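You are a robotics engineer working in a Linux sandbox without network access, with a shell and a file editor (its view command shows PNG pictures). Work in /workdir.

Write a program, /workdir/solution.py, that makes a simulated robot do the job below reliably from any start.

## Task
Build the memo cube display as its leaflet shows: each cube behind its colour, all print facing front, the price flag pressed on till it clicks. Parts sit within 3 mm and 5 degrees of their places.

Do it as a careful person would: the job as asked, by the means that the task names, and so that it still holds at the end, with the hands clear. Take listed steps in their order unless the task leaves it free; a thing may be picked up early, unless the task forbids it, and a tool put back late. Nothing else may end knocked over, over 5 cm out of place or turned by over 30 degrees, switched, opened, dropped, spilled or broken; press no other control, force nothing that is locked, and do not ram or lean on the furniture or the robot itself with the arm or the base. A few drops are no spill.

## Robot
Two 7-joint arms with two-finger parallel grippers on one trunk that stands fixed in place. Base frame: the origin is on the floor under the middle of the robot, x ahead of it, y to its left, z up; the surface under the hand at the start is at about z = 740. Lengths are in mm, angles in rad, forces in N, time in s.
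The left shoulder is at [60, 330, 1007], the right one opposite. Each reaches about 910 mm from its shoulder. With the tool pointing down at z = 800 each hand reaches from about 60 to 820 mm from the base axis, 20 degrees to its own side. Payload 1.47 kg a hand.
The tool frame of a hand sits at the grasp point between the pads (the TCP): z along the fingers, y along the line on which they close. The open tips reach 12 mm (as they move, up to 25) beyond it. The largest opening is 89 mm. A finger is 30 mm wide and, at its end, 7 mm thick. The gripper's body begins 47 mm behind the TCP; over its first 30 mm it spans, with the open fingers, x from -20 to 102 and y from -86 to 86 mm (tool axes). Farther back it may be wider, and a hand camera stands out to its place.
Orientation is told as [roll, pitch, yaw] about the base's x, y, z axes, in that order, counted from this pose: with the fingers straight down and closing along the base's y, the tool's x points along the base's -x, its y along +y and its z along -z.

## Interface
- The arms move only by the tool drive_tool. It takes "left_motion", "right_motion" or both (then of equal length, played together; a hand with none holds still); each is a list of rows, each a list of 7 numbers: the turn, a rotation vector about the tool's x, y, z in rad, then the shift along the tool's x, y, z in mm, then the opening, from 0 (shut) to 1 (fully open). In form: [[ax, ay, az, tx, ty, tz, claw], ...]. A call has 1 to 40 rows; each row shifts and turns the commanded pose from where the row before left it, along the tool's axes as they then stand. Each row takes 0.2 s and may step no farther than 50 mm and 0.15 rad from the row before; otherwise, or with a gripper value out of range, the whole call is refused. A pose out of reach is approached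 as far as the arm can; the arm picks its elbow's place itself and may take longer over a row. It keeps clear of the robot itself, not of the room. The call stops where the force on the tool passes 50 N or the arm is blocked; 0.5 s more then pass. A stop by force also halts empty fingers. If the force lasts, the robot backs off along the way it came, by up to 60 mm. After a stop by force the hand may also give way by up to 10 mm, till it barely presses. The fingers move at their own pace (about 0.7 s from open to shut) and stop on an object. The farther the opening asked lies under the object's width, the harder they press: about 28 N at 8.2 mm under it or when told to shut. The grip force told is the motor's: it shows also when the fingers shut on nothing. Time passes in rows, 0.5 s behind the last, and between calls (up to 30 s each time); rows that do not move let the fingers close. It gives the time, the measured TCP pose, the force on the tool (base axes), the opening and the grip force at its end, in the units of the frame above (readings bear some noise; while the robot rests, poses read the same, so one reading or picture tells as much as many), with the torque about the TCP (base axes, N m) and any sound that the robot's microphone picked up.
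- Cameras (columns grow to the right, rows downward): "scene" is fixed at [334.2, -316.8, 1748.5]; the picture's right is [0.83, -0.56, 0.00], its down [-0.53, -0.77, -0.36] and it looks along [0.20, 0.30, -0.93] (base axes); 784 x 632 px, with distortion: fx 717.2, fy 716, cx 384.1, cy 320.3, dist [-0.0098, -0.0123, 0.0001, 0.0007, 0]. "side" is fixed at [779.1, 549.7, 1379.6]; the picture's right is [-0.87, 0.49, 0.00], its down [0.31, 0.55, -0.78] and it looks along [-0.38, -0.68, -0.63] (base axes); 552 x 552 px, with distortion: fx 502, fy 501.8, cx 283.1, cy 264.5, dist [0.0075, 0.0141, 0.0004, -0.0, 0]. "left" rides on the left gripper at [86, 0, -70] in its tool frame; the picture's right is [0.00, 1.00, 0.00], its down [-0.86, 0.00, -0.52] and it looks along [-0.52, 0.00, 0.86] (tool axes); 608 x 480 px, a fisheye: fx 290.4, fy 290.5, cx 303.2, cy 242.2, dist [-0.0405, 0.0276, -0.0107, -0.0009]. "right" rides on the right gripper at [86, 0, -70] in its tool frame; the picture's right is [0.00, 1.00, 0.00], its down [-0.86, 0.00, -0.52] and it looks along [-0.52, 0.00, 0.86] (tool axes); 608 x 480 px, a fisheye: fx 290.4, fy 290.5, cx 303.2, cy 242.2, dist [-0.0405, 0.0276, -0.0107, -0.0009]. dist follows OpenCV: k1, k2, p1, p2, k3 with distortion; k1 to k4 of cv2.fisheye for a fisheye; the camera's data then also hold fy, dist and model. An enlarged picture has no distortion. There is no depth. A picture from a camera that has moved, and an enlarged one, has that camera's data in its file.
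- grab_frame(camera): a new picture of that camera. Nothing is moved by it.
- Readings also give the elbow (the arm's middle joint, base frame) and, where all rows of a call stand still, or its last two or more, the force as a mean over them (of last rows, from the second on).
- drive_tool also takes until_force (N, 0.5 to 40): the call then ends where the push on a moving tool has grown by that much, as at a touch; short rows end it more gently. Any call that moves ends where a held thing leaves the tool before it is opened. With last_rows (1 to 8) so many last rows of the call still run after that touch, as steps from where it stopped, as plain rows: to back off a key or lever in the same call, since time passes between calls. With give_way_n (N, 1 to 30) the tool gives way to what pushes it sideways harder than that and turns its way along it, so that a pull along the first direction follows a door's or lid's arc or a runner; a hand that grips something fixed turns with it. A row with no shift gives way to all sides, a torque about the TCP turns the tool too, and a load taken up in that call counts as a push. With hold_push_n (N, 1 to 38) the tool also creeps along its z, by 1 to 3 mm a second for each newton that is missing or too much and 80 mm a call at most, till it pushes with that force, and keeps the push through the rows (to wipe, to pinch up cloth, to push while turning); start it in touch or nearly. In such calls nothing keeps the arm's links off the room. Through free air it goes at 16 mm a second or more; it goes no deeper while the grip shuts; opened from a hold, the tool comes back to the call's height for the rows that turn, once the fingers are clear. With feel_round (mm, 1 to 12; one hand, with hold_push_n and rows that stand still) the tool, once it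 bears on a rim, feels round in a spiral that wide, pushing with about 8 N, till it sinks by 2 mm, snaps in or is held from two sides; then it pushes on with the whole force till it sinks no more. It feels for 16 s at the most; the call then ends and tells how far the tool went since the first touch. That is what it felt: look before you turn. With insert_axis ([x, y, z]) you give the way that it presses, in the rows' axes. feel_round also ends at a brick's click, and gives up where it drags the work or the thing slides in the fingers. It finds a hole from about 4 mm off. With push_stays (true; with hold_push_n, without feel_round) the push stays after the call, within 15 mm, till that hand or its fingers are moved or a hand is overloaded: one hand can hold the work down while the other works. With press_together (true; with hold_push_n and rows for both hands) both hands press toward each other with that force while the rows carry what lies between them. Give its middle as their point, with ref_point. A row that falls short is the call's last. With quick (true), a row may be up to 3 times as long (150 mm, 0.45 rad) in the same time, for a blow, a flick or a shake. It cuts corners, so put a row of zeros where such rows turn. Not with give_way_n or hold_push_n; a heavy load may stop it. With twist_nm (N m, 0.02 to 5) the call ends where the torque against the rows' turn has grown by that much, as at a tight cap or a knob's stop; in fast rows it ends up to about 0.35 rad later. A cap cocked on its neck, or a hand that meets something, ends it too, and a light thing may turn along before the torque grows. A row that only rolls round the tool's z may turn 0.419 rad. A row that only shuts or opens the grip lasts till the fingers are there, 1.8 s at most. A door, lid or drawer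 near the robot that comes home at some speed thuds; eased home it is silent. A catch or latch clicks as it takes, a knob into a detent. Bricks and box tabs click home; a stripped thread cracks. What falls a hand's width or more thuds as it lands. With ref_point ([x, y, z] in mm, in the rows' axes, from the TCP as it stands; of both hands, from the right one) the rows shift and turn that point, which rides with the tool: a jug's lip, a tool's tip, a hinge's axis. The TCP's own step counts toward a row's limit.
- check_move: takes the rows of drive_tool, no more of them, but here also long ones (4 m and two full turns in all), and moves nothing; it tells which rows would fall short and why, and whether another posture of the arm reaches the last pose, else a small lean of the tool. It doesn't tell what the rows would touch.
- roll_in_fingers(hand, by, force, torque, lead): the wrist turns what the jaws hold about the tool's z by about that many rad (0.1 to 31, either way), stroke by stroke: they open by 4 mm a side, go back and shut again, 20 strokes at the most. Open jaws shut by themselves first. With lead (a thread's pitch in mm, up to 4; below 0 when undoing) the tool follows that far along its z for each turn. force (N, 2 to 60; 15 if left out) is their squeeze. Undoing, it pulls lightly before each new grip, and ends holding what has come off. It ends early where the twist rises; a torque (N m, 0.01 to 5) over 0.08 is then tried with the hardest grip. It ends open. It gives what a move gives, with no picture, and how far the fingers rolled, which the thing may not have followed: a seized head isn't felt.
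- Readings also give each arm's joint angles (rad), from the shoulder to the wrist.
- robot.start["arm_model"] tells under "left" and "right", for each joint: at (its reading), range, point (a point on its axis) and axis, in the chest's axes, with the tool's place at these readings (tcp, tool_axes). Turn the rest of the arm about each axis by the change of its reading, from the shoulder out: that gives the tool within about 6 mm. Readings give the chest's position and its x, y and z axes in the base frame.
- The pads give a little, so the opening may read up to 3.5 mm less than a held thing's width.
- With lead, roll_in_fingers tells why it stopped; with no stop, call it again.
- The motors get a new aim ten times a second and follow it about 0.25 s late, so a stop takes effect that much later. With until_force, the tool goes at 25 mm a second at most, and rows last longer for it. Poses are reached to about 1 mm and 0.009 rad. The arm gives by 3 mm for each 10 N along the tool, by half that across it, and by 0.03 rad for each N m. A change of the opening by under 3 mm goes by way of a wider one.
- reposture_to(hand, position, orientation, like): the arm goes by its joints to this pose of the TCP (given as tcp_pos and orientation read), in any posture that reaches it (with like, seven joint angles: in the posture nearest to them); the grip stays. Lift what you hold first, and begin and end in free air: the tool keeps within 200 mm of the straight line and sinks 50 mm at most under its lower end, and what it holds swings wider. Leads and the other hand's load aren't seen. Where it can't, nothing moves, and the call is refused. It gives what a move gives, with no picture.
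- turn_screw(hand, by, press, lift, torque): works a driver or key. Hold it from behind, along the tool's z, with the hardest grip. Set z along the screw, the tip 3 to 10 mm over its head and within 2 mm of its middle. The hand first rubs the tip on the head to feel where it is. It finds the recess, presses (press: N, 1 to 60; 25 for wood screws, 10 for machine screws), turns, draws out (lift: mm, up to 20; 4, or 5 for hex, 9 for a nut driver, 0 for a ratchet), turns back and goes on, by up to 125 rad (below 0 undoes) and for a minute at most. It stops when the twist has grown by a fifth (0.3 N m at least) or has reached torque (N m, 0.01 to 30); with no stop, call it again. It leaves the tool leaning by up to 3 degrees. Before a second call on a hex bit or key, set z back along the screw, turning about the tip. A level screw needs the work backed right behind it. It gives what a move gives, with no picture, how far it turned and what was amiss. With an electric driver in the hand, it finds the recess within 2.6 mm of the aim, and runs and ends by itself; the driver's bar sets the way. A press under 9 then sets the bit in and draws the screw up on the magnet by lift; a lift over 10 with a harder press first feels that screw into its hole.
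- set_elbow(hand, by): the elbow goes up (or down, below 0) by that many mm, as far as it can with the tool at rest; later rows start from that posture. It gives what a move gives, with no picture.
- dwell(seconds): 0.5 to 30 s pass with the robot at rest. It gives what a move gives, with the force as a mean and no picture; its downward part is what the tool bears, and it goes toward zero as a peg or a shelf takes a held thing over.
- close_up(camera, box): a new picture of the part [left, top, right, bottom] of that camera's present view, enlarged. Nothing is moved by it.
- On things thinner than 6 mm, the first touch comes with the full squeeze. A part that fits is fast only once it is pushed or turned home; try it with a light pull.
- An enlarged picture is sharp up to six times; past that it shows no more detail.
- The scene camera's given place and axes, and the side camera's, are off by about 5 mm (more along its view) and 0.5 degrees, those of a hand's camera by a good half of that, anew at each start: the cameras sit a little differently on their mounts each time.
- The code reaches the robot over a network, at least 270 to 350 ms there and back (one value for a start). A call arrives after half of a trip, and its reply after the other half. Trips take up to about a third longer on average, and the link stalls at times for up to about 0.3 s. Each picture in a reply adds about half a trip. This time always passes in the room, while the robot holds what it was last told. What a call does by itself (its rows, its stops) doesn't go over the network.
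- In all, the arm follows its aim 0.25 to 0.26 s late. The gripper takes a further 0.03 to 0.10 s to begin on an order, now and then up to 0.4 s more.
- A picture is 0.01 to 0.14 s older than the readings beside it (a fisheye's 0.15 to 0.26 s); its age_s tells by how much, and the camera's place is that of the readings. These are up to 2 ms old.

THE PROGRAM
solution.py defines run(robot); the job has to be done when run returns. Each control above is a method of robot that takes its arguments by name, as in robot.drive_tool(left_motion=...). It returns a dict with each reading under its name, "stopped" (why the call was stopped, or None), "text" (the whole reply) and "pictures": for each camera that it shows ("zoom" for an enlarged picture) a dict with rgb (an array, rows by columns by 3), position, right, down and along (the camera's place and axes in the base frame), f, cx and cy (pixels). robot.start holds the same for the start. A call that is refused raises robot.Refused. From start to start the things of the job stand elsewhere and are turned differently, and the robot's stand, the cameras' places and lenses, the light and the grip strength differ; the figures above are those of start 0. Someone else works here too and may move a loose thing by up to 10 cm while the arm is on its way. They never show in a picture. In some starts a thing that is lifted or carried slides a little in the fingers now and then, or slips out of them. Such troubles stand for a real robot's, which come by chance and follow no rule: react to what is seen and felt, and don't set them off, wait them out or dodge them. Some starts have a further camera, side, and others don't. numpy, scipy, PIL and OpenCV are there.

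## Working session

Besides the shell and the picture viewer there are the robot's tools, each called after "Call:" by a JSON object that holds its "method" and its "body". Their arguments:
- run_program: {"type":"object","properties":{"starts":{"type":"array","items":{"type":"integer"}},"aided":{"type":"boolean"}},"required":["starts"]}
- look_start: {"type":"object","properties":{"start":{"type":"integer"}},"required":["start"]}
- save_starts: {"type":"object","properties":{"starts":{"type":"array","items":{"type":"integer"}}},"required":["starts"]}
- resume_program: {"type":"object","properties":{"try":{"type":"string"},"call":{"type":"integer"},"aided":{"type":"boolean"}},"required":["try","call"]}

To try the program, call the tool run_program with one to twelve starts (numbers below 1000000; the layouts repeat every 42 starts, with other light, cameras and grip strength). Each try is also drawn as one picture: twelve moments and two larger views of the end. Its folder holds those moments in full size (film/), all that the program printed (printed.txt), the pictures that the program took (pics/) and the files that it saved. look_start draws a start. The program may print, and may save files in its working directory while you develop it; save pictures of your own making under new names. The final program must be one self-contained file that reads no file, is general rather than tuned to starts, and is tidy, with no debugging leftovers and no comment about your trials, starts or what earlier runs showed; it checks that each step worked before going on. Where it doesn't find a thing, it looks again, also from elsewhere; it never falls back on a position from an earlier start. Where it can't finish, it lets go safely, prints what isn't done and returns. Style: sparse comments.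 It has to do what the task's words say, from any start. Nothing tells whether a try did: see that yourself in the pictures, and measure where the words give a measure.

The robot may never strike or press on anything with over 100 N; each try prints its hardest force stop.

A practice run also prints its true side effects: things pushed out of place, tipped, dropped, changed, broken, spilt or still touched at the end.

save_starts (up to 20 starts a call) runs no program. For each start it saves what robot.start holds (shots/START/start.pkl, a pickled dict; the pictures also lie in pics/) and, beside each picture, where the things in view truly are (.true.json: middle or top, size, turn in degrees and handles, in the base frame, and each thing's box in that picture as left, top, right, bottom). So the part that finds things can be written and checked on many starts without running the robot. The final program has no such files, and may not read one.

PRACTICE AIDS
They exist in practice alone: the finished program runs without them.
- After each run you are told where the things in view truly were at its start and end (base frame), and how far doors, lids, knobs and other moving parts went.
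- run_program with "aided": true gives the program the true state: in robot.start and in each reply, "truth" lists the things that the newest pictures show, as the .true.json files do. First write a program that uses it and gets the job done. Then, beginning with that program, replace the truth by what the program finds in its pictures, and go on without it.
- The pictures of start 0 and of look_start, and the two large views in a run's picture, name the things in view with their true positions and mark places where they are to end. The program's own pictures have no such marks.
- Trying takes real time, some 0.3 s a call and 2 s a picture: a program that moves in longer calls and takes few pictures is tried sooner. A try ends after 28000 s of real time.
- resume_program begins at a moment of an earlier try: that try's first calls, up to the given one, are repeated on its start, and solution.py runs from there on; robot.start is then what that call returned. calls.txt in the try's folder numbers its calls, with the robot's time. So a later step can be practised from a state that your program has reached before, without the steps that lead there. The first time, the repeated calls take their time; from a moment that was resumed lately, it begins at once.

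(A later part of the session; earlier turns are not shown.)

Call:
{"method": "run_program", "body": {"starts": [193,185,186,187,188,189,190,191,192,194,195,196], "aided": true}}

```text
start 193: the program ran to its end; ended at 1490 s after 701 calls; force stops 0; side effects: none; picture: runs/035_start193/film.png
truly, at the start (base frame, mm): display base middle [456.0, 1.0, 757.0], turned 132.0 degrees; divider middle [710.0, 38.0, 762.0], turned -119.0 degrees; divider middle [691.0, 3.0, 762.0], turned -119.0 degrees; divider middle [672.0, -32.0, 762.0], turned -119.0 degrees; front fence middle [729.0, -263.0, 758.0], turned -164.0 degrees; header board middle [742.0, -307.0, 808.0], turned -164.0 degrees; memo cube middle [743.0, 303.0, 765.0], turned -124.0 degrees; memo cube middle [710.0, 142.0, 765.0], turned -71.0 degrees; memo cube middle [657.0, 301.0, 765.0], turned -108.0 degrees; memo cube middle [526.0, 178.0, 765.0], turned 56.0 degrees; price flag middle [709.0, -148.0, 772.0], turned -92.0 degrees; marker cap middle [555.0, 490.0, 756.0], turned -90.0 degrees; marker block middle [590.0, 650.0, 757.0], turned -90.0 degrees; marker cap middle [555.0, 430.0, 756.0], turned -90.0 degrees; divider holder middle [690.0, 3.0, 748.0], turned -119.0 degrees; nib holder middle [625.0, 490.0, 766.0], turned -90.0 degrees
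truly, at the end (base frame, mm): display base middle [456.0, 1.0, 757.0], turned 132.0 degrees; divider middle [427.0, 50.0, 764.0], turned 132.0 degrees; divider middle [501.0, -33.0, 764.0], turned 132.0 degrees; divider middle [464.0, 9.0, 764.0], turned 132.0 degrees; front fence middle [484.0, 27.0, 763.0], turned 132.0 degrees; header board middle [424.0, -26.0, 813.0], turned 132.0 degrees; memo cube middle [518.0, -54.0, 776.0], turned 132.0 degrees; memo cube middle [482.0, -13.0, 776.0], turned 132.0 degrees; memo cube middle [444.0, 28.0, 776.0], turned 132.0 degrees; memo cube middle [408.0, 71.0, 776.0], turned 131.0 degrees; price flag middle [381.0, 22.0, 898.0], turned 131.0 degrees; marker cap middle [555.0, 490.0, 756.0], turned -90.0 degrees; marker cap middle [555.0, 430.0, 756.0], turned -90.0 degrees; marker cap middle [555.0, 370.0, 756.0], turned -90.0 degrees
the divider was let go
the fence was let go
the fence slipped out of the fingers
the left hand met something
the fence slipped out of the fingers
the header was let go
calls 701 cpu 92 {'drive_tool': (445, 863), 'grab_frame': (65, 133), 'close_up': (154, 281), 'set_elbow': (35, 42), 'reposture_to': (2, 7)}

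start 185: the program ran to its end; ended at 1196 s after 608 calls; force stops 0; side effects: none; picture: runs/035_start185/film.png
truly, at the start (base frame, mm): display base middle [498.0, -86.0, 757.0], turned -100.0 degrees; divider middle [650.0, -105.0, 762.0], turned -76.0 degrees; divider middle [660.0, -144.0, 762.0], turned -76.0 degrees; divider middle [669.0, -183.0, 762.0], turned -76.0 degrees; front fence middle [689.0, -349.0, 758.0], turned -179.0 degrees; header board middle [690.0, -395.0, 808.0], turned -179.0 degrees; memo cube middle [689.0, 205.0, 765.0], turned -104.0 degrees; memo cube middle [634.0, 92.0, 765.0], turned -65.0 degrees; memo cube middle [498.0, 178.0, 765.0], turned -63.0 degrees; memo cube middle [526.0, 87.0, 765.0], turned -82.0 degrees; price flag middle [567.0, -269.0, 772.0], turned -36.0 degrees; marker cap middle [505.0, 270.0, 756.0], turned -90.0 degrees; nib holder middle [575.0, 270.0, 766.0], turned -90.0 degrees; divider holder middle [659.0, -144.0, 748.0], turned -76.0 degrees; marker cap middle [505.0, 330.0, 756.0], turned -90.0 degrees; ink cartridge middle [665.0, 285.0, 803.0], turned -90.0 degrees
truly, at the end (base frame, mm): display base middle [498.0, -86.0, 757.0], turned -100.0 degrees; divider middle [477.0, -139.0, 764.0], turned -100.0 degrees; divider middle [487.0, -84.0, 764.0], turned -100.0 degrees; divider middle [497.0, -29.0, 764.0], turned -100.0 degrees; front fence middle [461.0, -79.0, 763.0], turned -100.0 degrees; header board middle [540.0, -94.0, 813.0], turned -100.0 degrees; memo cube middle [504.0, -2.0, 776.0], turned -100.0 degrees; memo cube middle [494.0, -57.0, 776.0], turned -100.0 degrees; memo cube middle [485.0, -111.0, 776.0], turned -100.0 degrees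; memo cube middle [475.0, -167.0, 776.0], turned -100.0 degrees; price flag middle [530.0, -158.0, 898.0], turned -100.0 degrees; marker cap middle [505.0, 390.0, 756.0], turned -90.0 degrees; marker block middle [540.0, 550.0, 757.0], turned -90.0 degrees; marker cap middle [505.0, 330.0, 756.0], turned -90.0 degrees; nib holder middle [575.0, 390.0, 766.0], turned -90.0 degrees
the divider was let go
the fence was let go
the fence slipped out of the fingers
the pink cube was let go
the flag slipped out of the fingers
calls 608 cpu 68 {'drive_tool': (396, 710), 'set_elbow': (17, 21), 'grab_frame': (52, 112), 'close_up': (143, 262)}

start 186: the program ran to its end; ended at 1539 s after 798 calls; force stops 0; side effects: none; picture: runs/035_start186/film.png
truly, at the start (base frame, mm): display base middle [369.0, -135.0, 757.0], turned -64.0 degrees; divider middle [668.0, -169.0, 762.0], turned -90.0 degrees; divider middle [668.0, -209.0, 762.0], turned -90.0 degrees; divider middle [668.0, -249.0, 762.0], turned -90.0 degrees; front fence middle [572.0, -327.0, 758.0], turned -170.0 degrees; header board middle [580.0, -372.0, 808.0], turned -170.0 degrees; memo cube middle [587.0, 121.0, 765.0], turned -77.0 degrees; memo cube middle [539.0, -93.0, 765.0], turned -109.0 degrees; memo cube middle [382.0, 77.0, 765.0], turned -94.0 degrees; memo cube middle [596.0, -7.0, 765.0], turned -160.0 degrees; price flag middle [613.0, -97.0, 772.0], turned -37.0 degrees; marker cap middle [505.0, 220.0, 756.0], turned -90.0 degrees; marker cap middle [505.0, 280.0, 756.0], turned -90.0 degrees; nib holder middle [575.0, 220.0, 766.0], turned -90.0 degrees; nib holder middle [575.0, 280.0, 766.0], turned -90.0 degrees; marker cap middle [505.0, 340.0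, 756.0], turned -90.0 degrees
truly, at the end (base frame, mm): display base middle [370.0, -135.0, 757.0], turned -64.0 degrees; divider middle [383.0, -190.0, 764.0], turned -64.0 degrees; divider middle [335.0, -89.0, 764.0], turned -64.0 degrees; divider middle [359.0, -140.0, 764.0], turned -65.0 degrees; front fence middle [335.0, -151.0, 763.0], turned -64.0 degrees; header board middle [408.0, -117.0, 813.0], turned -64.0 degrees; memo cube middle [324.0, -64.0, 776.0], turned -64.0 degrees; memo cube middle [348.0, -114.0, 776.0], turned -64.0 degrees; memo cube middle [373.0, -165.0, 776.0], turned -64.0 degrees; memo cube middle [396.0, -214.0, 776.0], turned -64.0 degrees; price flag middle [436.0, -175.0, 898.0], turned -64.0 degrees; marker block middle [540.0, 500.0, 757.0], turned -90.0 degrees; marker cap middle [505.0, 340.0, 756.0], turned -90.0 degrees; marker barrel middle [564.0, 665.0, 751.0], turned -90.0 degrees
the divider slipped out of the fingers
the divider was let go
the yellow cube slipped out of the fingers
the blue cube was let go
the blue cube slipped out of the fingers
the blue cube slipped out of the fingers
the header was let go
calls 798 cpu 91 {'drive_tool': (499, 855), 'set_elbow': (43, 47), 'grab_frame': (77, 147), 'close_up': (176, 312), 'reposture_to': (3, 8)}

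start 187: the program ran to its end; ended at 1041 s after 560 calls; force stops 0; side effects: none; picture: runs/035_start187/film.png
truly, at the start (base frame, mm): display base middle [473.0, -96.0, 757.0], turned -115.0 degrees; divider middle [652.0, -112.0, 762.0], turned -73.0 degrees; divider middle [663.0, -150.0, 762.0], turned -73.0 degrees; divider middle [675.0, -188.0, 762.0], turned -73.0 degrees; front fence middle [560.0, -373.0, 758.0], turned 147.0 degrees; header board middle [535.0, -411.0, 808.0], turned 147.0 degrees; memo cube middle [692.0, 215.0, 765.0], turned -96.0 degrees; memo cube middle [630.0, 65.0, 765.0], turned -126.0 degrees; memo cube middle [458.0, 201.0, 765.0], turned 115.0 degrees; memo cube middle [444.0, 87.0, 765.0], turned 88.0 degrees; price flag middle [424.0, -268.0, 772.0], turned -103.0 degrees; marker cap middle [505.0, 270.0, 756.0], turned -90.0 degrees; nib holder middle [575.0, 270.0, 766.0], turned -90.0 degrees; marker cap middle [505.0, 330.0, 756.0], turned -90.0 degrees; ink cartridge middle [665.0, 285.0, 803.0], turned -90.0 degrees; nib holder middle [575.0, 330.0, 766.0], turned -90.0 degrees
truly, at the end (base frame, mm): display base middle [475.0, -98.0, 757.0], turned -113.0 degrees; divider middle [486.0, -42.0, 764.0], turned -113.0 degrees; divider middle [443.0, -144.0, 764.0], turned -114.0 degrees; divider middle [464.0, -93.0, 764.0], turned -113.0 degrees; front fence middle [440.0, -82.0, 763.0], turned -113.0 degrees; header board middle [514.0, -114.0, 813.0], turned -113.0 degrees; memo cube middle [500.0, -17.0, 776.0], turned -113.0 degrees; memo cube middle [477.0, -68.0, 776.0], turned -113.0 degrees; memo cube middle [456.0, -118.0, 776.0], turned -113.0 degrees; memo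 cube middle [434.0, -170.0, 776.0], turned -114.0 degrees; price flag middle [489.0, -174.0, 898.0], turned -113.0 degrees; marker block middle [540.0, 550.0, 757.0], turned -90.0 degrees; marker cap middle [505.0, 390.0, 756.0], turned -90.0 degrees; marker cap middle [505.0, 330.0, 756.0], turned -90.0 degrees; board holder middle [547.0, -393.0, 749.0], turned 147.0 degrees; nib holder middle [575.0, 390.0, 766.0], turned -90.0 degrees
the divider was let go
the green cube was let go
the pink cube was let go
calls 560 cpu 55 {'drive_tool': (356, 603), 'set_elbow': (22, 29), 'grab_frame': (49, 101), 'close_up': (133, 257)}

start 188: the program ran to its end; ended at 1309 s after 636 calls; force stops 0; side effects: none; picture: runs/035_start188/film.png
truly, at the start (base frame, mm): display base middle [469.0, -2.0, 757.0], turned -22.0 degrees; divider middle [724.0, -68.0, 762.0], turned -119.0 degrees; divider middle [705.0, -102.0, 762.0], turned -119.0 degrees; divider middle [685.0, -137.0, 762.0], turned -119.0 degrees; front fence middle [525.0, -236.0, 758.0], turned 179.0 degrees; header board middle [525.0, -282.0, 808.0], turned 179.0 degrees; memo cube middle [590.0, 213.0, 765.0], turned -74.0 degrees; memo cube middle [677.0, 89.0, 765.0], turned -126.0 degrees; memo cube middle [408.0, 166.0, 765.0], turned -75.0 degrees; memo cube middle [506.0, 170.0, 765.0], turned -39.0 degrees; price flag middle [445.0, -159.0, 772.0], turned 73.0 degrees; board holder middle [525.0, -260.0, 749.0], turned 179.0 degrees; marker cap middle [505.0, 320.0, 756.0], turned -90.0 degrees; nib holder middle [575.0, 320.0, 766.0], turned -90.0 degrees; marker cap middle [505.0, 380.0, 756.0], turned -90.0 degrees; divider holder middle [704.0, -102.0, 748.0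], turned -119.0 degrees
truly, at the end (base frame, mm): display base middle [468.0, -3.0, 757.0], turned -23.0 degrees; divider middle [413.0, 8.0, 764.0], turned -23.0 degrees; divider middle [464.0, -14.0, 764.0], turned -23.0 degrees; divider middle [515.0, -35.0, 764.0], turned -23.0 degrees; front fence middle [454.0, -38.0, 763.0], turned -23.0 degrees; header board middle [485.0, 36.0, 813.0], turned -23.0 degrees; memo cube middle [387.0, 21.0, 776.0], turned -23.0 degrees; memo cube middle [440.0, -1.0, 776.0], turned -23.0 degrees; memo cube middle [490.0, -23.0, 776.0], turned -23.0 degrees; memo cube middle [541.0, -44.0, 776.0], turned -23.0 degrees; price flag middle [545.0, 11.0, 898.0], turned -23.0 degrees; marker cap middle [505.0, 440.0, 756.0], turned -90.0 degrees; marker cap middle [505.0, 380.0, 756.0], turned -90.0 degrees; marker block middle [540.0, 600.0, 757.0], turned -90.0 degrees; nib holder middle [575.0, 440.0, 766.0], turned -90.0 degrees; marker cap middle [505.0, 320.0, 756.0], turned -90.0 degrees
the divider was let go
the divider has moved
the divider slipped out of the fingers
the divider slipped out of the fingers
the divider slipped out of the fingers
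the fence rests on a wall
calls 636 cpu 84 {'drive_tool': (401, 743), 'set_elbow': (23, 26), 'grab_frame': (59, 129), 'close_up': (152, 273), 'reposture_to': (1, 3)}

start 189: the program ran to its end; ended at 1246 s after 604 calls; force stops 0; side effects: none; picture: runs/035_start189/film.png
truly, at the start (base frame, mm): display base middle [491.0, -45.0, 757.0], turned 172.0 degrees; divider middle [712.0, -119.0, 762.0], turned -93.0 degrees; divider middle [710.0, -159.0, 762.0], turned -93.0 degrees; divider middle [707.0, -199.0, 762.0], turned -93.0 degrees; front fence middle [645.0, -306.0, 758.0], turned 173.0 degrees; header board middle [640.0, -351.0, 808.0], turned 173.0 degrees; memo cube middle [682.0, 240.0, 765.0], turned -86.0 degrees; memo cube middle [649.0, 118.0, 765.0], turned -98.0 degrees; memo cube middle [545.0, 225.0, 765.0], turned -124.0 degrees; memo cube middle [457.0, 77.0, 765.0], turned -96.0 degrees; price flag middle [543.0, -237.0, 772.0], turned -81.0 degrees; marker cap middle [555.0, 320.0, 756.0], turned -90.0 degrees; nib holder middle [625.0, 320.0, 766.0], turned -90.0 degrees; marker cap middle [555.0, 380.0, 756.0], turned -90.0 degrees; nib holder middle [625.0, 380.0, 766.0], turned -90.0 degrees; ink cartridge middle [715.0, 335.0, 803.0], turned -90.0 degrees
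truly, at the end (base frame, mm): display base middle [491.0, -45.0, 757.0], turned 172.0 degrees; divider middle [492.0, -34.0, 764.0], turned 172.0 degrees; divider middle [548.0, -42.0, 764.0], turned 172.0 degrees; divider middle [438.0, -26.0, 764.0], turned 172.0 degrees; front fence middle [497.0, -8.0, 763.0], turned 172.0 degrees; header board middle [486.0, -87.0, 813.0], turned 172.0 degrees; memo cube middle [575.0, -48.0, 776.0], turned 172.0 degrees; memo cube middle [521.0, -39.0, 776.0], turned 172.0 degrees; memo cube middle [465.0, -32.0, 776.0], turned 172.0 degrees; memo cube middle [410.0, -25.0, 776.0], turned 172.0 degrees; price flag middle [421.0, -78.0, 898.0], turned 172.0 degrees; marker cap middle [555.0, 440.0, 756.0], turned -90.0 degrees; marker cap middle [555.0, 380.0, 756.0], turned -90.0 degrees; marker block middle [590.0, 600.0, 757.0], turned -90.0 degrees
the divider was let go
the blue cube has moved
the header was let go
calls 604 cpu 74 {'drive_tool': (385, 702), 'set_elbow': (24, 30), 'grab_frame': (56, 117), 'close_up': (138, 255), 'reposture_to': (1, 2)}

start 190: the program ran to its end; ended at 1488 s after 702 calls; force stops 0; side effects: none; picture: runs/035_start190/film.png
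truly, at the start (base frame, mm): display base middle [443.0, 46.0, 757.0], turned 48.0 degrees; divider middle [645.0, -18.0, 762.0], turned -102.0 degrees; divider middle [637.0, -57.0, 762.0], turned -102.0 degrees; divider middle [629.0, -96.0, 762.0], turned -102.0 degrees; front fence middle [607.0, -219.0, 758.0], turned -164.0 degrees; header board middle [620.0, -263.0, 808.0], turned -164.0 degrees; memo cube middle [693.0, 356.0, 765.0], turned -106.0 degrees; memo cube middle [645.0, 220.0, 765.0], turned -62.0 degrees; memo cube middle [411.0, 266.0, 765.0], turned -57.0 degrees; memo cube middle [500.0, 264.0, 765.0], turned -95.0 degrees; price flag middle [466.0, -132.0, 772.0], turned -48.0 degrees; marker cap middle [505.0, 420.0, 756.0], turned -90.0 degrees; nib holder middle [575.0, 420.0, 766.0], turned -90.0 degrees; divider holder middle [637.0, -57.0, 748.0], turned -102.0 degrees; board holder middle [614.0, -242.0, 749.0], turned -164.0 degrees; marker cap middle [505.0, 480.0, 756.0], turned -90.0 degrees
truly, at the end (base frame, mm): display base middle [443.0, 46.0, 757.0], turned 48.0 degrees; divider middle [489.0, 80.0, 764.0], turned 48.0 degrees; divider middle [414.0, -2.0, 764.0], turned 47.0 degrees; divider middle [452.0, 38.0, 764.0], turned 48.0 degrees; front fence middle [471.0, 21.0, 763.0], turned 48.0 degrees; header board middle [412.0, 75.0, 813.0], turned 48.0 degrees; memo cube middle [393.0, -22.0, 776.0], turned 48.0 degrees; memo cube middle [431.0, 19.0, 776.0], turned 48.0 degrees; memo cube middle [469.0, 61.0, 776.0], turned 48.0 degrees; memo cube middle [507.0, 100.0, 776.0], turned 48.0 degrees; price flag middle [456.0, 123.0, 898.0], turned 48.0 degrees; marker cap middle [505.0, 540.0, 756.0], turned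 -90.0 degrees; marker cap middle [505.0, 480.0, 756.0], turned -90.0 degrees; marker cap middle [505.0, 420.0, 756.0], turned -90.0 degrees; nib holder middle [575.0, 540.0, 766.0], turned -90.0 degrees; nib holder middle [575.0, 480.0, 766.0], turned -90.0 degrees
the divider was let go
the divider is not in the fingers
the divider was let go
the right hand met something
the fence was let go
the yellow cube was let go
calls 702 cpu 94 {'set_elbow': (30, 33), 'drive_tool': (453, 839), 'grab_frame': (64, 137), 'close_up': (155, 262)}

start 191: the program ran to its end; ended at 1074 s after 574 calls; force stops 0; side effects: none; picture: runs/035_start191/film.png
truly, at the start (base frame, mm): display base middle [500.0, -40.0, 757.0], turned -85.0 degrees; divider middle [660.0, 4.0, 762.0], turned -77.0 degrees; divider middle [669.0, -35.0, 762.0], turned -77.0 degrees; divider middle [678.0, -74.0, 762.0], turned -77.0 degrees; front fence middle [710.0, -280.0, 758.0], turned 166.0 degrees; header board middle [699.0, -324.0, 808.0], turned 166.0 degrees; memo cube middle [702.0, 251.0, 765.0], turned -63.0 degrees; memo cube middle [643.0, 145.0, 765.0], turned 80.0 degrees; memo cube middle [492.0, 227.0, 765.0], turned 82.0 degrees; memo cube middle [446.0, 151.0, 765.0], turned -10.0 degrees; price flag middle [662.0, -195.0, 772.0], turned 56.0 degrees; marker cap middle [505.0, 320.0, 756.0], turned -90.0 degrees; nib holder middle [575.0, 320.0, 766.0], turned -90.0 degrees; marker cap middle [505.0, 380.0, 756.0], turned -90.0 degrees; ink cartridge middle [665.0, 335.0, 803.0], turned -90.0 degrees; nib holder middle [575.0, 380.0, 766.0], turned -90.0 degrees
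truly, at the end (base frame, mm): display base middle [500.0, -40.0, 757.0], turned -85.0 degrees; divider middle [489.0, -40.0, 764.0], turned -85.0 degrees; divider middle [484.0, 15.0, 764.0], turned -85.0 degrees; divider middle [494.0, -96.0, 764.0], turned -85.0 degrees; front fence middle [463.0, -43.0, 763.0], turned -85.0 degrees; header board middle [543.0, -35.0, 813.0], turned -85.0 degrees; memo cube middle [484.0, 43.0, 776.0], turned -85.0 degrees; memo cube middle [489.0, -13.0, 776.0], turned -85.0 degrees; memo cube middle [493.0, -67.0, 776.0], turned -85.0 degrees; memo cube middle [498.0, -123.0, 776.0], turned -85.0 degrees; price flag middle [550.0, -100.0, 898.0], turned -85.0 degrees; marker cap middle [505.0, 440.0, 756.0], turned -90.0 degrees; marker cap middle [505.0, 380.0, 756.0], turned -90.0 degrees; marker block middle [540.0, 600.0, 757.0], turned -90.0 degrees; nib holder middle [575.0, 440.0, 766.0], turned -90.0 degrees; marker cap middle [505.0, 320.0, 756.0], turned -90.0 degrees
the divider was let go
the divider is not in the fingers
the fence was let go
the pink cube was let go
calls 574 cpu 62 {'drive_tool': (371, 626), 'set_elbow': (20, 26), 'grab_frame': (48, 99), 'close_up': (134, 235), 'reposture_to': (1, 3)}

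start 192: the program ran to its end; ended at 3608 s after 1531 calls; force stops 0; side effects: none; picture: runs/035_start192/film.png
truly, at the start (base frame, mm): display base middle [452.0, -37.0, 757.0], turned -32.0 degrees; divider middle [713.0, -15.0, 762.0], turned -87.0 degrees; divider middle [715.0, -55.0, 762.0], turned -87.0 degrees; divider middle [717.0, -94.0, 762.0], turned -87.0 degrees; front fence middle [676.0, -301.0, 758.0], turned 147.0 degrees; header board middle [651.0, -339.0, 808.0], turned 147.0 degrees; memo cube middle [721.0, 153.0, 765.0], turned -124.0 degrees; memo cube middle [674.0, 67.0, 765.0], turned 89.0 degrees; memo cube middle [641.0, 257.0, 765.0], turned -3.0 degrees; memo cube middle [431.0, 141.0, 765.0], turned -75.0 degrees; price flag middle [459.0, -202.0, 772.0], turned -121.0 degrees; marker cap middle [505.0, 320.0, 756.0], turned -90.0 degrees; nib holder middle [575.0, 320.0, 766.0], turned -90.0 degrees; marker cap middle [505.0, 380.0, 756.0], turned -90.0 degrees; ink cartridge middle [665.0, 335.0, 803.0], turned -90.0 degrees; nib holder middle [575.0, 380.0, 766.0], turned -90.0 degrees
truly, at the end (base frame, mm): display base middle [453.0, -36.0, 757.0], turned -32.0 degrees; divider middle [399.0, -17.0, 764.0], turned -32.0 degrees; divider middle [446.0, -46.0, 764.0], turned -32.0 degrees; divider middle [494.0, -75.0, 764.0], turned -32.0 degrees; front fence middle [433.0, -69.0, 763.0], turned -32.0 degrees; header board middle [476.0, 1.0, 813.0], turned -32.0 degrees; memo cube middle [376.0, -1.0, 776.0], turned -32.0 degrees; memo cube middle [423.0, -31.0, 776.0], turned -32.0 degrees; memo cube middle [470.0, -60.0, 776.0], turned -32.0 degrees; memo cube middle [519.0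, -89.0, 776.0], turned -31.0 degrees; price flag middle [526.0, -48.0, 811.0], turned -24.0 degrees; marker cap middle [505.0, 440.0, 756.0], turned -90.0 degrees; marker cap middle [505.0, 380.0, 756.0], turned -90.0 degrees; marker block middle [540.0, 600.0, 757.0], turned -90.0 degrees; nib holder middle [575.0, 440.0, 766.0], turned -90.0 degrees; marker cap middle [505.0, 320.0, 756.0], turned -90.0 degrees
the divider was let go
the divider slipped out of the fingers
the divider slipped out of the fingers
the divider was let go
the divider was let go
the fence was let go
the blue cube was let go
drive_tool was refused: row 1 steps farther than a row can; nothing moved
the flag was let go
the right hand met something
the right hand met something
the right hand met something
the right hand met something
the right hand met something
the right hand met something
Not finished: the flag is not in place. Not fitted: flag.
calls 1531 cpu 358 {'drive_tool': (888, 2009), 'set_elbow': (52, 54), 'grab_frame': (238, 395), 'close_up': (352, 538), 'reposture_to': (1, 3)}

start 194: the program ran to its end; ended at 1930 s after 800 calls; force stops 1, the hardest at 50 N; side effects: none; picture: runs/035_start194/film.png
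truly, at the start (base frame, mm): display base middle [508.0, -50.0, 757.0], turned 176.0 degrees; divider middle [694.0, 3.0, 762.0], turned -77.0 degrees; divider middle [702.0, -36.0, 762.0], turned -77.0 degrees; divider middle [711.0, -75.0, 762.0], turned -77.0 degrees; front fence middle [663.0, -387.0, 758.0], turned -155.0 degrees; header board middle [682.0, -428.0, 808.0], turned -155.0 degrees; memo cube middle [692.0, 212.0, 765.0], turned -111.0 degrees; memo cube middle [644.0, 78.0, 765.0], turned -72.0 degrees; memo cube middle [498.0, 166.0, 765.0], turned -104.0 degrees; memo cube middle [488.0, 70.0, 765.0], turned -106.0 degrees; price flag middle [540.0, -251.0, 772.0], turned 133.0 degrees; marker cap middle [555.0, 270.0, 756.0], turned -90.0 degrees; nib holder middle [625.0, 270.0, 766.0], turned -90.0 degrees; marker cap middle [555.0, 330.0, 756.0], turned -90.0 degrees; nib holder middle [625.0, 330.0, 766.0], turned -90.0 degrees; ink cartridge middle [715.0, 285.0, 803.0], turned -90.0 degrees
truly, at the end (base frame, mm): display base middle [507.0, -32.0, 757.0], turned 171.0 degrees; divider middle [509.0, -20.0, 764.0], turned 171.0 degrees; divider middle [454.0, -11.0, 764.0], turned -9.0 degrees; divider middle [548.0, -11.0, 752.0], turned 47.0 degrees; front fence middle [513.0, 6.0, 775.0], turned 171.0 degrees; header board middle [684.0, -431.0, 808.0], turned -156.0 degrees; memo cube middle [692.0, 212.0, 765.0], turned -111.0 degrees; memo cube middle [644.0, 78.0, 765.0], turned -72.0 degrees; memo cube middle [498.0, 166.0, 765.0], turned -104.0 degrees; memo cube middle [488.0, 70.0, 765.0], turned -106.0 degrees; price flag middle [540.0, -251.0, 772.0], turned 133.0 degrees; marker cap middle [555.0, 390.0, 756.0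], turned -90.0 degrees; marker block middle [590.0, 550.0, 757.0], turned -90.0 degrees
the divider was let go
the right hand met something
the right hand met something
the right hand met something
the fence rests on a wall
the fence does not sit right
the base is not where it was
the fence is not seen in the hand
the fence is not seen in the hand
the fence is not seen in the hand
the fence is put back
the fence does not sit right
the fence does not sit right
Not finished: the fence is not in place. Not fitted: yellow cube, blue cube, green cube, pink cube, header, flag, fence.
calls 800 cpu 155 {'drive_tool': (442, 1032), 'set_elbow': (33, 39), 'grab_frame': (87, 170), 'close_up': (236, 417), 'reposture_to': (2, 7)}

start 195: the program ran to its end; ended at 1479 s after 716 calls; force stops 0; side effects: none; picture: runs/035_start195/film.png
truly, at the start (base frame, mm): display base middle [443.0, -13.0, 757.0], turned 165.0 degrees; divider middle [644.0, -43.0, 762.0], turned -85.0 degrees; divider middle [647.0, -83.0, 762.0], turned -85.0 degrees; divider middle [650.0, -123.0, 762.0], turned -85.0 degrees; front fence middle [542.0, -339.0, 758.0], turned -158.0 degrees; header board middle [560.0, -381.0, 808.0], turned -158.0 degrees; memo cube middle [678.0, 258.0, 765.0], turned -32.0 degrees; memo cube middle [623.0, 123.0, 765.0], turned -31.0 degrees; memo cube middle [381.0, 178.0, 765.0], turned -125.0 degrees; memo cube middle [482.0, 146.0, 765.0], turned -103.0 degrees; price flag middle [443.0, -149.0, 772.0], turned -67.0 degrees; ink cartridge middle [665.0, 335.0, 803.0], turned -90.0 degrees; nib holder middle [575.0, 320.0, 766.0], turned -90.0 degrees; marker cap middle [505.0, 320.0, 756.0], turned -90.0 degrees; ink cartridge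 middle [665.0, 380.0, 803.0], turned -90.0 degrees; nib holder middle [575.0, 380.0, 766.0], turned -90.0 degrees
truly, at the end (base frame, mm): display base middle [443.0, -13.0, 757.0], turned 165.0 degrees; divider middle [500.0, -16.0, 764.0], turned 165.0 degrees; divider middle [446.0, -2.0, 764.0], turned 165.0 degrees; divider middle [392.0, 13.0, 764.0], turned 165.0 degrees; front fence middle [453.0, 24.0, 763.0], turned 165.0 degrees; header board middle [431.0, -54.0, 813.0], turned 165.0 degrees; memo cube middle [526.0, -25.0, 776.0], turned 165.0 degrees; memo cube middle [473.0, -11.0, 776.0], turned 165.0 degrees; memo cube middle [419.0, 3.0, 776.0], turned 165.0 degrees; memo cube middle [364.0, 18.0, 776.0], turned 165.0 degrees; price flag middle [369.0, -37.0, 898.0], turned 165.0 degrees; marker cap middle [505.0, 440.0, 756.0], turned -90.0 degrees; marker cap middle [505.0, 380.0, 756.0], turned -90.0 degrees; marker block middle [540.0, 600.0, 757.0], turned -90.0 degrees; nib holder middle [575.0, 440.0, 766.0], turned -90.0 degrees; marker cap middle [505.0, 320.0, 756.0], turned -90.0 degrees
the divider was let go
the divider was let go
the fence was let go
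the fence slipped out of the fingers
the fence slipped out of the fingers
the blue cube slipped out of the fingers
the header was let go
calls 716 cpu 91 {'set_elbow': (36, 40), 'drive_tool': (458, 871), 'reposture_to': (1, 3), 'grab_frame': (64, 124), 'close_up': (157, 271)}

start 196: the program ran to its end; ended at 1208 s after 586 calls; force stops 0; side effects: none; picture: runs/035_start196/film.png
truly, at the start (base frame, mm): display base middle [478.0, -38.0, 757.0], turned 102.0 degrees; divider middle [677.0, 9.0, 762.0], turned -101.0 degrees; divider middle [669.0, -30.0, 762.0], turned -101.0 degrees; divider middle [661.0, -69.0, 762.0], turned -101.0 degrees; front fence middle [681.0, -205.0, 758.0], turned 141.0 degrees; header board middle [653.0, -241.0, 808.0], turned 141.0 degrees; memo cube middle [712.0, 197.0, 765.0], turned 28.0 degrees; memo cube middle [670.0, 97.0, 765.0], turned -72.0 degrees; memo cube middle [604.0, 238.0, 765.0], turned -57.0 degrees; memo cube middle [439.0, 150.0, 765.0], turned -72.0 degrees; price flag middle [524.0, -207.0, 772.0], turned -75.0 degrees; marker cap middle [505.0, 320.0, 756.0], turned -90.0 degrees; nib holder middle [575.0, 320.0, 766.0], turned -90.0 degrees; board holder middle [666.0, -224.0, 749.0], turned 141.0 degrees; marker cap middle [505.0, 380.0, 756.0], turned -90.0 degrees; ink cartridge middle [665.0, 335.0, 803.0], turned -90.0 degrees
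truly, at the end (base frame, mm): display base middle [478.0, -38.0, 757.0], turned 102.0 degrees; divider middle [501.0, -90.0, 764.0], turned 102.0 degrees; divider middle [490.0, -36.0, 764.0], turned 102.0 degrees; divider middle [478.0, 19.0, 764.0], turned 102.0 degrees; front fence middle [516.0, -30.0, 763.0], turned 102.0 degrees; header board middle [437.0, -47.0, 813.0], turned 102.0 degrees; memo cube middle [504.0, -119.0, 776.0], turned 102.0 degrees; memo cube middle [494.0, -63.0, 776.0], turned 102.0 degrees; memo cube middle [483.0, -8.0, 776.0], turned 102.0 degrees; memo cube middle [472.0, 46.0, 776.0], turned 102.0 degrees; price flag middle [424.0, 16.0, 898.0], turned 102.0 degrees; marker cap middle [505.0, 440.0, 756.0], turned -90.0 degrees; marker cap middle [505.0, 380.0, 756.0], turned -90.0 degrees; marker block middle [540.0, 600.0, 757.0], turned -90.0 degrees; nib holder middle [575.0, 440.0, 766.0], turned -90.0 degrees; marker cap middle [505.0, 320.0, 756.0], turned -90.0 degrees
the divider was let go
the divider was let go
calls 586 cpu 71 {'drive_tool': (376, 727), 'set_elbow': (24, 32), 'grab_frame': (49, 104), 'close_up': (137, 247)}
```

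```bash
cd /workdir && dev/lg 035_start194 200 | grep -v "peck" | head -110
```

```text
[5] spot base 0.58 err [-4.2, -2.7, 1.0] -0 tilt 0
[16] cal right [507.2 -50.2 739.2] [  0.02  -0.14 175.88] 0.87 [ 1.4 -0.2  1.1]
[28] cal left [508.8 -49.5 739.4] [ -0.03  -0.07 175.81] 0.95 [-1.4 -2.9 -4.7]
[43] ==== divider 68
[50] facing divider [0.32 0.04]
[50] inspect divider 0.89 err [0.3, -0.4, 0.9] -1 tilt 0
[51] options [((2.4), 'r', [0.0, 0.0, 39.0], (3.0)), ((4.6), 'r', [4.0, -0.0, 41.0], (3.0)), ((6.0), 'r', [7.0, 0.0, 43.0], (3.0))]
[53] check 0.97 [-0.81 -0.08 -0.07] [ 0.   -0.03  0.2 ]
[60] check 1.0 [ 0.12  0.01 -0.08] [ 0.13 -0.11 -0.09]
[61] grip 2.9 24.8 [-0.4  0.6  0. ] [-0.53 -0.42 -0.81] [ 0.12  0.27 -0.1 ]
[62] carry 815
[63] post 2.3 [255.  39. 982.] -0.26 24
[66] base right 0.84 0.84 [-0.1  -0.07 -0.06] [-0.02  0.   -0.03]
[67] base left 0.81 0.81 [0.31 0.42 0.2 ] [-0.03  0.07 -0.01]
[68] in hand 0.76 [ 1.36 -0.45 -4.39] [-0.08  0.06  0.14] err [0.6, -0.6, 0.2] -0 tilt 1
[68] facing divider [0.34 0.05]
[82] base right 0.83 0.83 [ 0.06  0.24 -0.31] [-0.01  0.01  0.01]
[83] base left 0.84 0.84 [0.11 0.28 0.28] [-0.03  0.06 -0.02]
[83] placed 0.93 [-0.32 -0.08  0.25] [ 0.29 -0.   -0.1 ] err [-0.2, 0.5, 0.4] -0 tilt 0
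[83] ==== divider 153
[91] facing divider [0.37 0.04]
[91] inspect divider 0.83 err [-0.2, -0.5, 0.8] -1 tilt 0
[92] options [((3.0), 'r', [4.0, 0.0, 41.0], (3.0)), ((3.4), 'r', [4.0, -0.0, 41.0], (3.0)), ((4.0), 'l', [4.0, 0.0, 41.0], (3.0))]
[94] check 0.96 [-0.26  0.14 -0.02] [ 0.04  0.03 -0.41]
[99] check 0.97 [ 0.33  0.06 -0.24] [0.02 0.14 0.3 ]
[100] grip 2.6 24.9 [-0.4  0.1 -0.4] [0.03 0.44 0.2 ] [-0.13  0.16 -0.29]
[101] carry 880
[102] post 2.4 [232. 119. 981.] -0.52 31
[105] base right 0.95 0.93 [-0.11  0.11  0.29] [-0.03 -0.04  0.04]
[106] base left 0.97 0.91 [0.83 0.02 0.21] [-0.03  0.06 -0.06]
[107] in hand 0.92 [0.91 0.11 0.15] [ 0.17 -0.11 -0.05] err [0.0, 0.3, 0.7] -0 tilt 0
[107] facing divider [0.54 0.04]
[119] base right 0.9 0.87 [-0.01 -0.39  0.1 ] [-0.02 -0.01 -0.01]
[120] base left 0.96 0.93 [0.87 0.55 0.  ] [-0.04  0.05 -0.07]
[120] placed 0.78 [-0.74  0.01  0.51] [-0.1   0.18 -0.23] err [0.3, 0.4, 1.0] -0 tilt 0
[120] ==== divider 218
[127] facing divider [0.33 0.05]
[127] inspect divider 0.87 err [1.0, 0.2, 1.1] -1 tilt 0
[128] options [((3.4), 'r', [0.0, 0.0, 39.0], (3.0)), ((4.1), 'r', [4.0, -0.0, 41.0], (3.0)), ((5.4), 'r', [4.0, 0.0, 41.0], (3.0))]
[130] check 0.95 [-0.2  -0.47  0.03] [-0.24 -0.07  0.3 ]
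[135] check 0.98 [-0.11  0.14 -0.12] [ 0.19 -0.04 -0.2 ]
[136] grip 2.5 24.9 [0.2 0.1 0.6] [ 0.12 -0.86  0.18] [-0.03  0.3  -0.11]
[137] carry 815
[139] DROPPED divider 16 21 [512. -38. 854.]
[139] TROUBLE the divider was let go
[143] ==== divider 268
[149] hunt divider err [-2.8, 17.5, -4.2] -175 tilt 90 43.0
[155] flips [(0.13), (0.17), (0.2), (0.13)]
[155] hunted 0.2 err [-2.8, 17.5, -9.7] -4 tilt 90 79.0
[155] hunt divider err [19.3, -17.6, 26.2] 68 tilt 0 124.0
[161] flips [(0.18), (0.2), (0.26), (0.22)]
[161] hunted 0.26 err [18.7, -17.5, 24.8] -117 tilt 0 132.0
[161] hunt divider err [29.2, 3.3, 30.9] 46 tilt 0 122.0
[167] flips [(0.23), (0.2), (0.29), (0.29)]
[167] hunted 0.29 err [26.8, 0.2, 30.1] -139 tilt 0 121.0
[201] facing divider [0.07 0.06]
[201] inspect divider 0.09 err [-253.1, 70.0, -0.7] -15 tilt 0
[204]   unwound right [ 0.82 -1.15 -0.76  2.17 -0.72  1.9  -1.76]
[214] facing divider [0.39 0.27]
[214] inspect divider 0.21 err [45.7, 514.5, -1.9] -176 tilt 0
[251] hunt divider err [23.4, -10.1, 19.4] 114 tilt 0 91.0
[257] flips [(0.14), (0.12), (0.11), (0.15)]
[257] hunted 0.15 err [22.7, -9.4, 23.4] 112 tilt 0 86.0
[257] hunt divider err [21.2, -9.1, 25.8] -69 tilt 0 83.0
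[263] flips [(0.19), (0.16), (0.19), (0.17)]
[263] hunted 0.19 err [21.5, -9.1, 25.3] 116 tilt 0 80.0
[263] hunt divider err [0.9, 12.7, -2.2] -86 tilt 90 83.0
[269] flips [(0.22), (0.2), (0.15), (0.19)]
[269] hunted 0.22 err [2.9, 11.8, -11.5] -79 tilt 90 92.0
[275] hunt divider err [-1.0, 0.4, -3.0] -87 tilt 90 89.0
[281] flips [(0.28), (0.25), (0.27), (0.27)]
[281] hunted 0.28 err [-1.3, 0.7, -2.4] -105 tilt 90 79.0
[281] hunt divider err [21.7, -1.3, 22.6] 141 tilt 0 65.0
[287] flips [(0.31), (0.33), (0.27), (0.28)]
[287] hunted 0.33 err [18.1, -3.8, 21.6] -40 tilt 0 115.0
[287] hunt divider err [19.0, 18.8, 9.5] 1 tilt 90 163.0
[293] flips [(0.18), (0.17), (0.13), (0.14)]
[293] hunted 0.18 err [-7.5, 4.9, 19.6] 176 tilt 0 7.0
[300] hunt divider err [4.4, 0.7, -1.4] -106 tilt 90 80.0
[308] flips [(0.34), (0.34), (0.3), (0.3)]
[308] hunted 0.34 err [0.5, 1.4, -4.5] 79 tilt 90 98.0
[308] hunt divider err [1.1, -0.1, -14.2] 169 tilt 90 83.0
[314] flips [(0.1), (0.13), (0.12), (0.14)]
[314] hunted 0.14 err [-2.7, -2.8, -12.0] 166 tilt 90 72.0
[314] hunt divider err [-0.8, 1.5, -4.7] -102 tilt 90 100.0
[320] flips [(0.18), (0.21), (0.15), (0.21)]
[320] hunted 0.21 err [-1.0, 1.2, 1.0] -109 tilt 90 108.0
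[326] hunt divider err [6.4, 1.2, -7.0] 67 tilt 90 109.0
[332] flips [(0.28), (0.28), (0.31), (0.3)]
[332] hunted 0.31 err [3.2, -0.5, -0.4] -101 tilt 90 97.0
[332] hunt divider err [3.9, 3.4, -11.6] 52 tilt 90 89.0
[338] flips [(0.21), (0.22), (0.44), (0.23)]
[338] hunted 0.44 err [-2.1, 0.7, -2.2] -98 tilt 90 89.0
[346] hunt divider err [-4.8, 1.9, -8.4] -85 tilt 90 93.0
[354] flips [(0.26), (0.29), (0.31), (0.27)]
[354] hunted 0.31 err [-0.8, 1.0, -7.7] 95 tilt 90 82.0
[362] hunt divider err [151.3, 326.8, 42.6] -178 tilt 0 108.0
[368] flips [(0.22), (0.18), (0.22), (0.22)]
[368] hunted 0.22 err [150.6, 325.1, 43.4] 12 tilt 0 107.0
[368] hunt divider err [146.8, 315.6, 16.5] -0 tilt 0 115.0
[374] flips [(0.15), (0.15), (0.13), (0.13)]
[374] hunted 0.15 err [147.2, 314.1, 10.9] 13 tilt 0 71.0
[374] hunt divider err [151.7, 337.9, 23.2] 178 tilt 0 70.0
[380] flips [(0.28), (0.32), (0.28), (0.28)]
[380] hunted 0.32 err [151.8, 335.5, 29.7] 11 tilt 0 102.0
[388] hunt divider err [51.7, 3.4, -5.4] -3 tilt 0 174.0
[394] flips [(0.47), (0.44), (0.49), (0.5)]
[394] hunted 0.5 err [55.6, 2.4, -4.9] -0 tilt 0 178.0
[394] hunt divider err [-123.2, -0.6, 0.0] -4 tilt 0 161.0
[400] flips [0.0, 0.0, 0.0, 0.0]
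```

```bash
cd /workdir && dev/lg 035_start192 200 | grep -B14 -A6 "was refused"; echo ......; dev/lg 035_start192 200 | grep -A42 "DROPPED flag"
```

```text
[1013] options [((207.1), 'r', [-33.0, 0.0, 21.0], (50.6)), ((208.1), 'l', [-33.0, 0.0, 21.0], (50.6)), ((287.9), 'r', [-23.0, 0.0, 21.0], (50.6))]
[1013] options [((207.1), 'r', [-33.0, 0.0, 21.0], (50.6)), ((208.1), 'l', [-33.0, 0.0, 21.0], (50.6)), ((287.9), 'r', [-23.0, 0.0, 21.0], (50.6))]
[1013] options [((3.8), 'l', [-23.0, 0.0, 21.0], (50.6)), ((4.8), 'r', [-23.0, 0.0, 21.0], (50.6)), ((6.3), 'l', [-33.0, 0.0, 21.0], (50.6))]
[1013] options [((15.8), 'r', [-23.0, 0.0, 21.0], (50.6)), ((16.8), 'l', [-23.0, 0.0, 21.0], (50.6)), ((33.1), 'r', [-33.0, 0.0, 21.0], (50.6))]
[1013] options [((137.0), 'r', [-23.0, 0.0, 21.0], (50.6)), ((138.0), 'l', [-23.0, 0.0, 21.0], (50.6)), ((141.4), 'r', [-33.0, 0.0, 21.0], (50.6))]
[1013] options [((3.8), 'r', [-23.0, 0.0, 21.0], (50.6)), ((4.8), 'l', [-23.0, 0.0, 21.0], (50.6)), ((6.3), 'r', [-33.0, 0.0, 21.0], (50.6))]
[1013] options [((35.7), 'r', [-23.0, 0.0, 21.0], (50.6)), ((36.7), 'l', [-23.0, 0.0, 21.0], (50.6)), ((62.0), 'r', [-33.0, 0.0, 21.0], (50.6))]
[1013] options [((3.8), 'r', [-23.0, 0.0, 21.0], (50.6)), ((4.8), 'l', [-23.0, 0.0, 21.0], (50.6)), ((6.3), 'r', [-33.0, 0.0, 21.0], (50.6))]
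[1013] options [((3.9), 'r', [-23.0, 0.0, 21.0], (50.6)), ((4.8), 'l', [-23.0, 0.0, 21.0], (50.6)), ((6.3), 'r', [-33.0, 0.0, 21.0], (50.6))]
[1013] options [((4.4), 'r', [-23.0, 0.0, 21.0], (50.6)), ((4.8), 'l', [-23.0, 0.0, 21.0], (50.6)), ((6.8), 'r', [-33.0, 0.0, 21.0], (50.6))]
[1013] options [((4.8), 'l', [-23.0, 0.0, 21.0], (50.6)), ((5.3), 'r', [-23.0, 0.0, 21.0], (50.6)), ((7.3), 'l', [-33.0, 0.0, 21.0], (50.6))]
[1013] options [((4.8), 'l', [-23.0, 0.0, 21.0], (50.6)), ((6.0), 'r', [-23.0, 0.0, 21.0], (50.6)), ((7.3), 'l', [-33.0, 0.0, 21.0], (50.6))]
[1013] way out ((4.760993151226377), array([ -45.92, -110.87,    0.  ]))
[1013] drag 1.7 [412. -37. 848.]
[1018] TROUBLE drive_tool was refused: row 1 steps farther than a row can; nothing moved
[1021] ==== blue cube 2511
[1029] hunt blue cube err [1.0, 0.3, -2.7] 90 tilt 90 119.0
[1035] flips [(0.77), (0.77), (0.76), (0.76)]
[1035] label [0.   0.01 0.   0.   0.   0.15] [ 0.51  0.86 -0.51 -0.86 -0.01  0.01]
[1035] facing blue cube [0. 0. 0. 0.]
[1035] hunted 0.77 err [0.3, 0.5, -0.1] -90 tilt 90 121.0
......
[1300] DROPPED flag 15 18 [526. -34. 949.]
[1300] TROUBLE the flag was let go
[1303] ==== flag 3050
[1310] hunt flag err [-11.8, 4.7, 1.7] 16 tilt 20 18.0
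[1316] flips [(0.31), (0.4), (0.39), (0.16)]
[1316] facing flag [0.2 0.2]
[1316] hunted 0.4 err [-13.3, -15.8, -26.4] 3 tilt 20 102.0
[1316] hunt flag err [6.2, 1.8, -7.4] 3 tilt 20 40.0
[1322] flips [(0.57), (0.61), (0.6), (0.3)]
[1322] facing flag [0.2 0.2]
[1322] hunted 0.61 err [-18.0, -16.6, -23.1] -0 tilt 20 89.0
[1322] hunt flag err [-15.1, 14.0, -38.7] -4 tilt 20 144.0
[1328] flips [(0.73), (0.4), (0.94), (0.83)]
[1328] facing flag [0.2 0.2]
[1328] hunted 0.94 err [0.3, 0.3, 0.2] -0 tilt 20 19.0
[1329] options [((348.7), 'r', [11.0, 0.0, 50.0], (2.4)), ((352.2), 'r', [7.0, 0.0, 49.0], (2.4)), ((356.4), 'r', [4.0, 0.0, 47.0], (2.4))]
[1329] options [((348.7), 'r', [11.0, 0.0, 50.0], (2.4)), ((352.2), 'r', [7.0, 0.0, 49.0], (2.4)), ((356.4), 'r', [4.0, 0.0, 47.0], (2.4))]
[1329] options [((2.3), 'r', [0.0, 0.0, 45.0], (2.4)), ((2.3), 'r', [0.0, 0.0, 45.0], (2.4)), ((5.3), 'r', [-4.0, 0.0, 47.0], (2.4))]
[1329] options [((5.3), 'r', [-4.0, 0.0, 47.0], (2.4)), ((8.3), 'r', [-7.0, 0.0, 49.0], (2.4)), ((11.3), 'r', [-11.0, 0.0, 50.0], (2.4))]
[1329] options [((2.3), 'r', [0.0, 0.0, 45.0], (2.4)), ((2.3), 'r', [0.0, 0.0, 45.0], (2.4)), ((5.3), 'r', [-4.0, 0.0, 47.0], (2.4))]
[1329] options [((5.6), 'r', [-4.0, 0.0, 47.0], (2.4)), ((8.3), 'r', [-7.0, 0.0, 49.0], (2.4)), ((11.3), 'r', [-11.0, 0.0, 50.0], (2.4))]
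[1329] options [((2.3), 'r', [0.0, 0.0, 45.0], (2.4)), ((2.3), 'r', [0.0, 0.0, 45.0], (2.4)), ((5.3), 'r', [-4.0, 0.0, 47.0], (2.4))]
[1329] options [((5.3), 'l', [-4.0, 0.0, 47.0], (2.4)), ((6.3), 'r', [-4.0, 0.0, 47.0], (2.4)), ((6.3), 'r', [-4.0, 0.0, 47.0], (2.4))]
[1329] options [((2.3), 'l', [0.0, 0.0, 45.0], (2.4)), ((3.3), 'r', [0.0, 0.0, 45.0], (2.4)), ((3.3), 'r', [0.0, 0.0, 45.0], (2.4))]
[1329] options [((2.3), 'l', [0.0, 0.0, 45.0], (2.4)), ((3.4), 'r', [0.0, 0.0, 45.0], (2.4)), ((3.4), 'r', [0.0, 0.0, 45.0], (2.4))]
[1329] options [((12.5), 'l', [4.0, -0.0, 47.0], (2.4)), ((12.7), 'r', [7.0, 0.0, 49.0], (2.4)), ((12.7), 'r', [7.0, -0.0, 49.0], (2.4))]
[1329] options [((2.3), 'l', [0.0, 0.0, 45.0], (2.4)), ((3.3), 'r', [0.0, 0.0, 45.0], (2.4)), ((3.3), 'r', [0.0, 0.0, 45.0], (2.4))]
[1329] options [((18.7), 'r', [11.0, 0.0, 50.0], (2.4)), ((18.8), 'r', [11.0, -0.0, 50.0], (2.4)), ((20.7), 'l', [11.0, -0.0, 50.0], (2.4))]
[1329] options [((2.3), 'r', [0.0, 0.0, 45.0], (2.4)), ((2.3), 'r', [0.0, 0.0, 45.0], (2.4)), ((5.3), 'r', [-4.0, 0.0, 47.0], (2.4))]
[1329] options [((2.3), 'r', [0.0, 0.0, 45.0], (2.4)), ((5.3), 'r', [-4.0, 0.0, 47.0], (2.4)), ((5.8), 'r', [-4.0, 0.0, 47.0], (2.4))]
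[1329] way out ((10.119172731165865), array([  0., 120.,   0.]))
[1329] drag 260.9 [545. -55. 860.]
[1331] TROUBLE the right hand met something
[1334] ==== flag 3127
[1347] hunt flag err [1.0, 0.5, -2.8] -1 tilt 20 22.0
[1353] flips [(0.58), (0.8), (0.74), (0.47)]
[1353] facing flag [0.2 0.2]
[1353] hunted 0.8 err [-16.4, -17.3, -22.0] -0 tilt 20 90.0
[1354] options [((416.5), 'r', [-0.0, 19.0, -1.0], 32), ((417.5), 'l', [-0.0, 19.0, -1.0], 32)]
[1354] options [((416.5), 'r', [-0.0, 19.0, -1.0], 32), ((417.5), 'l', [-0.0, 19.0, -1.0], 32)]
[1354] way out (inf, None)
[1357] TROUBLE the right hand met something
[1360] ==== flag 3194
```

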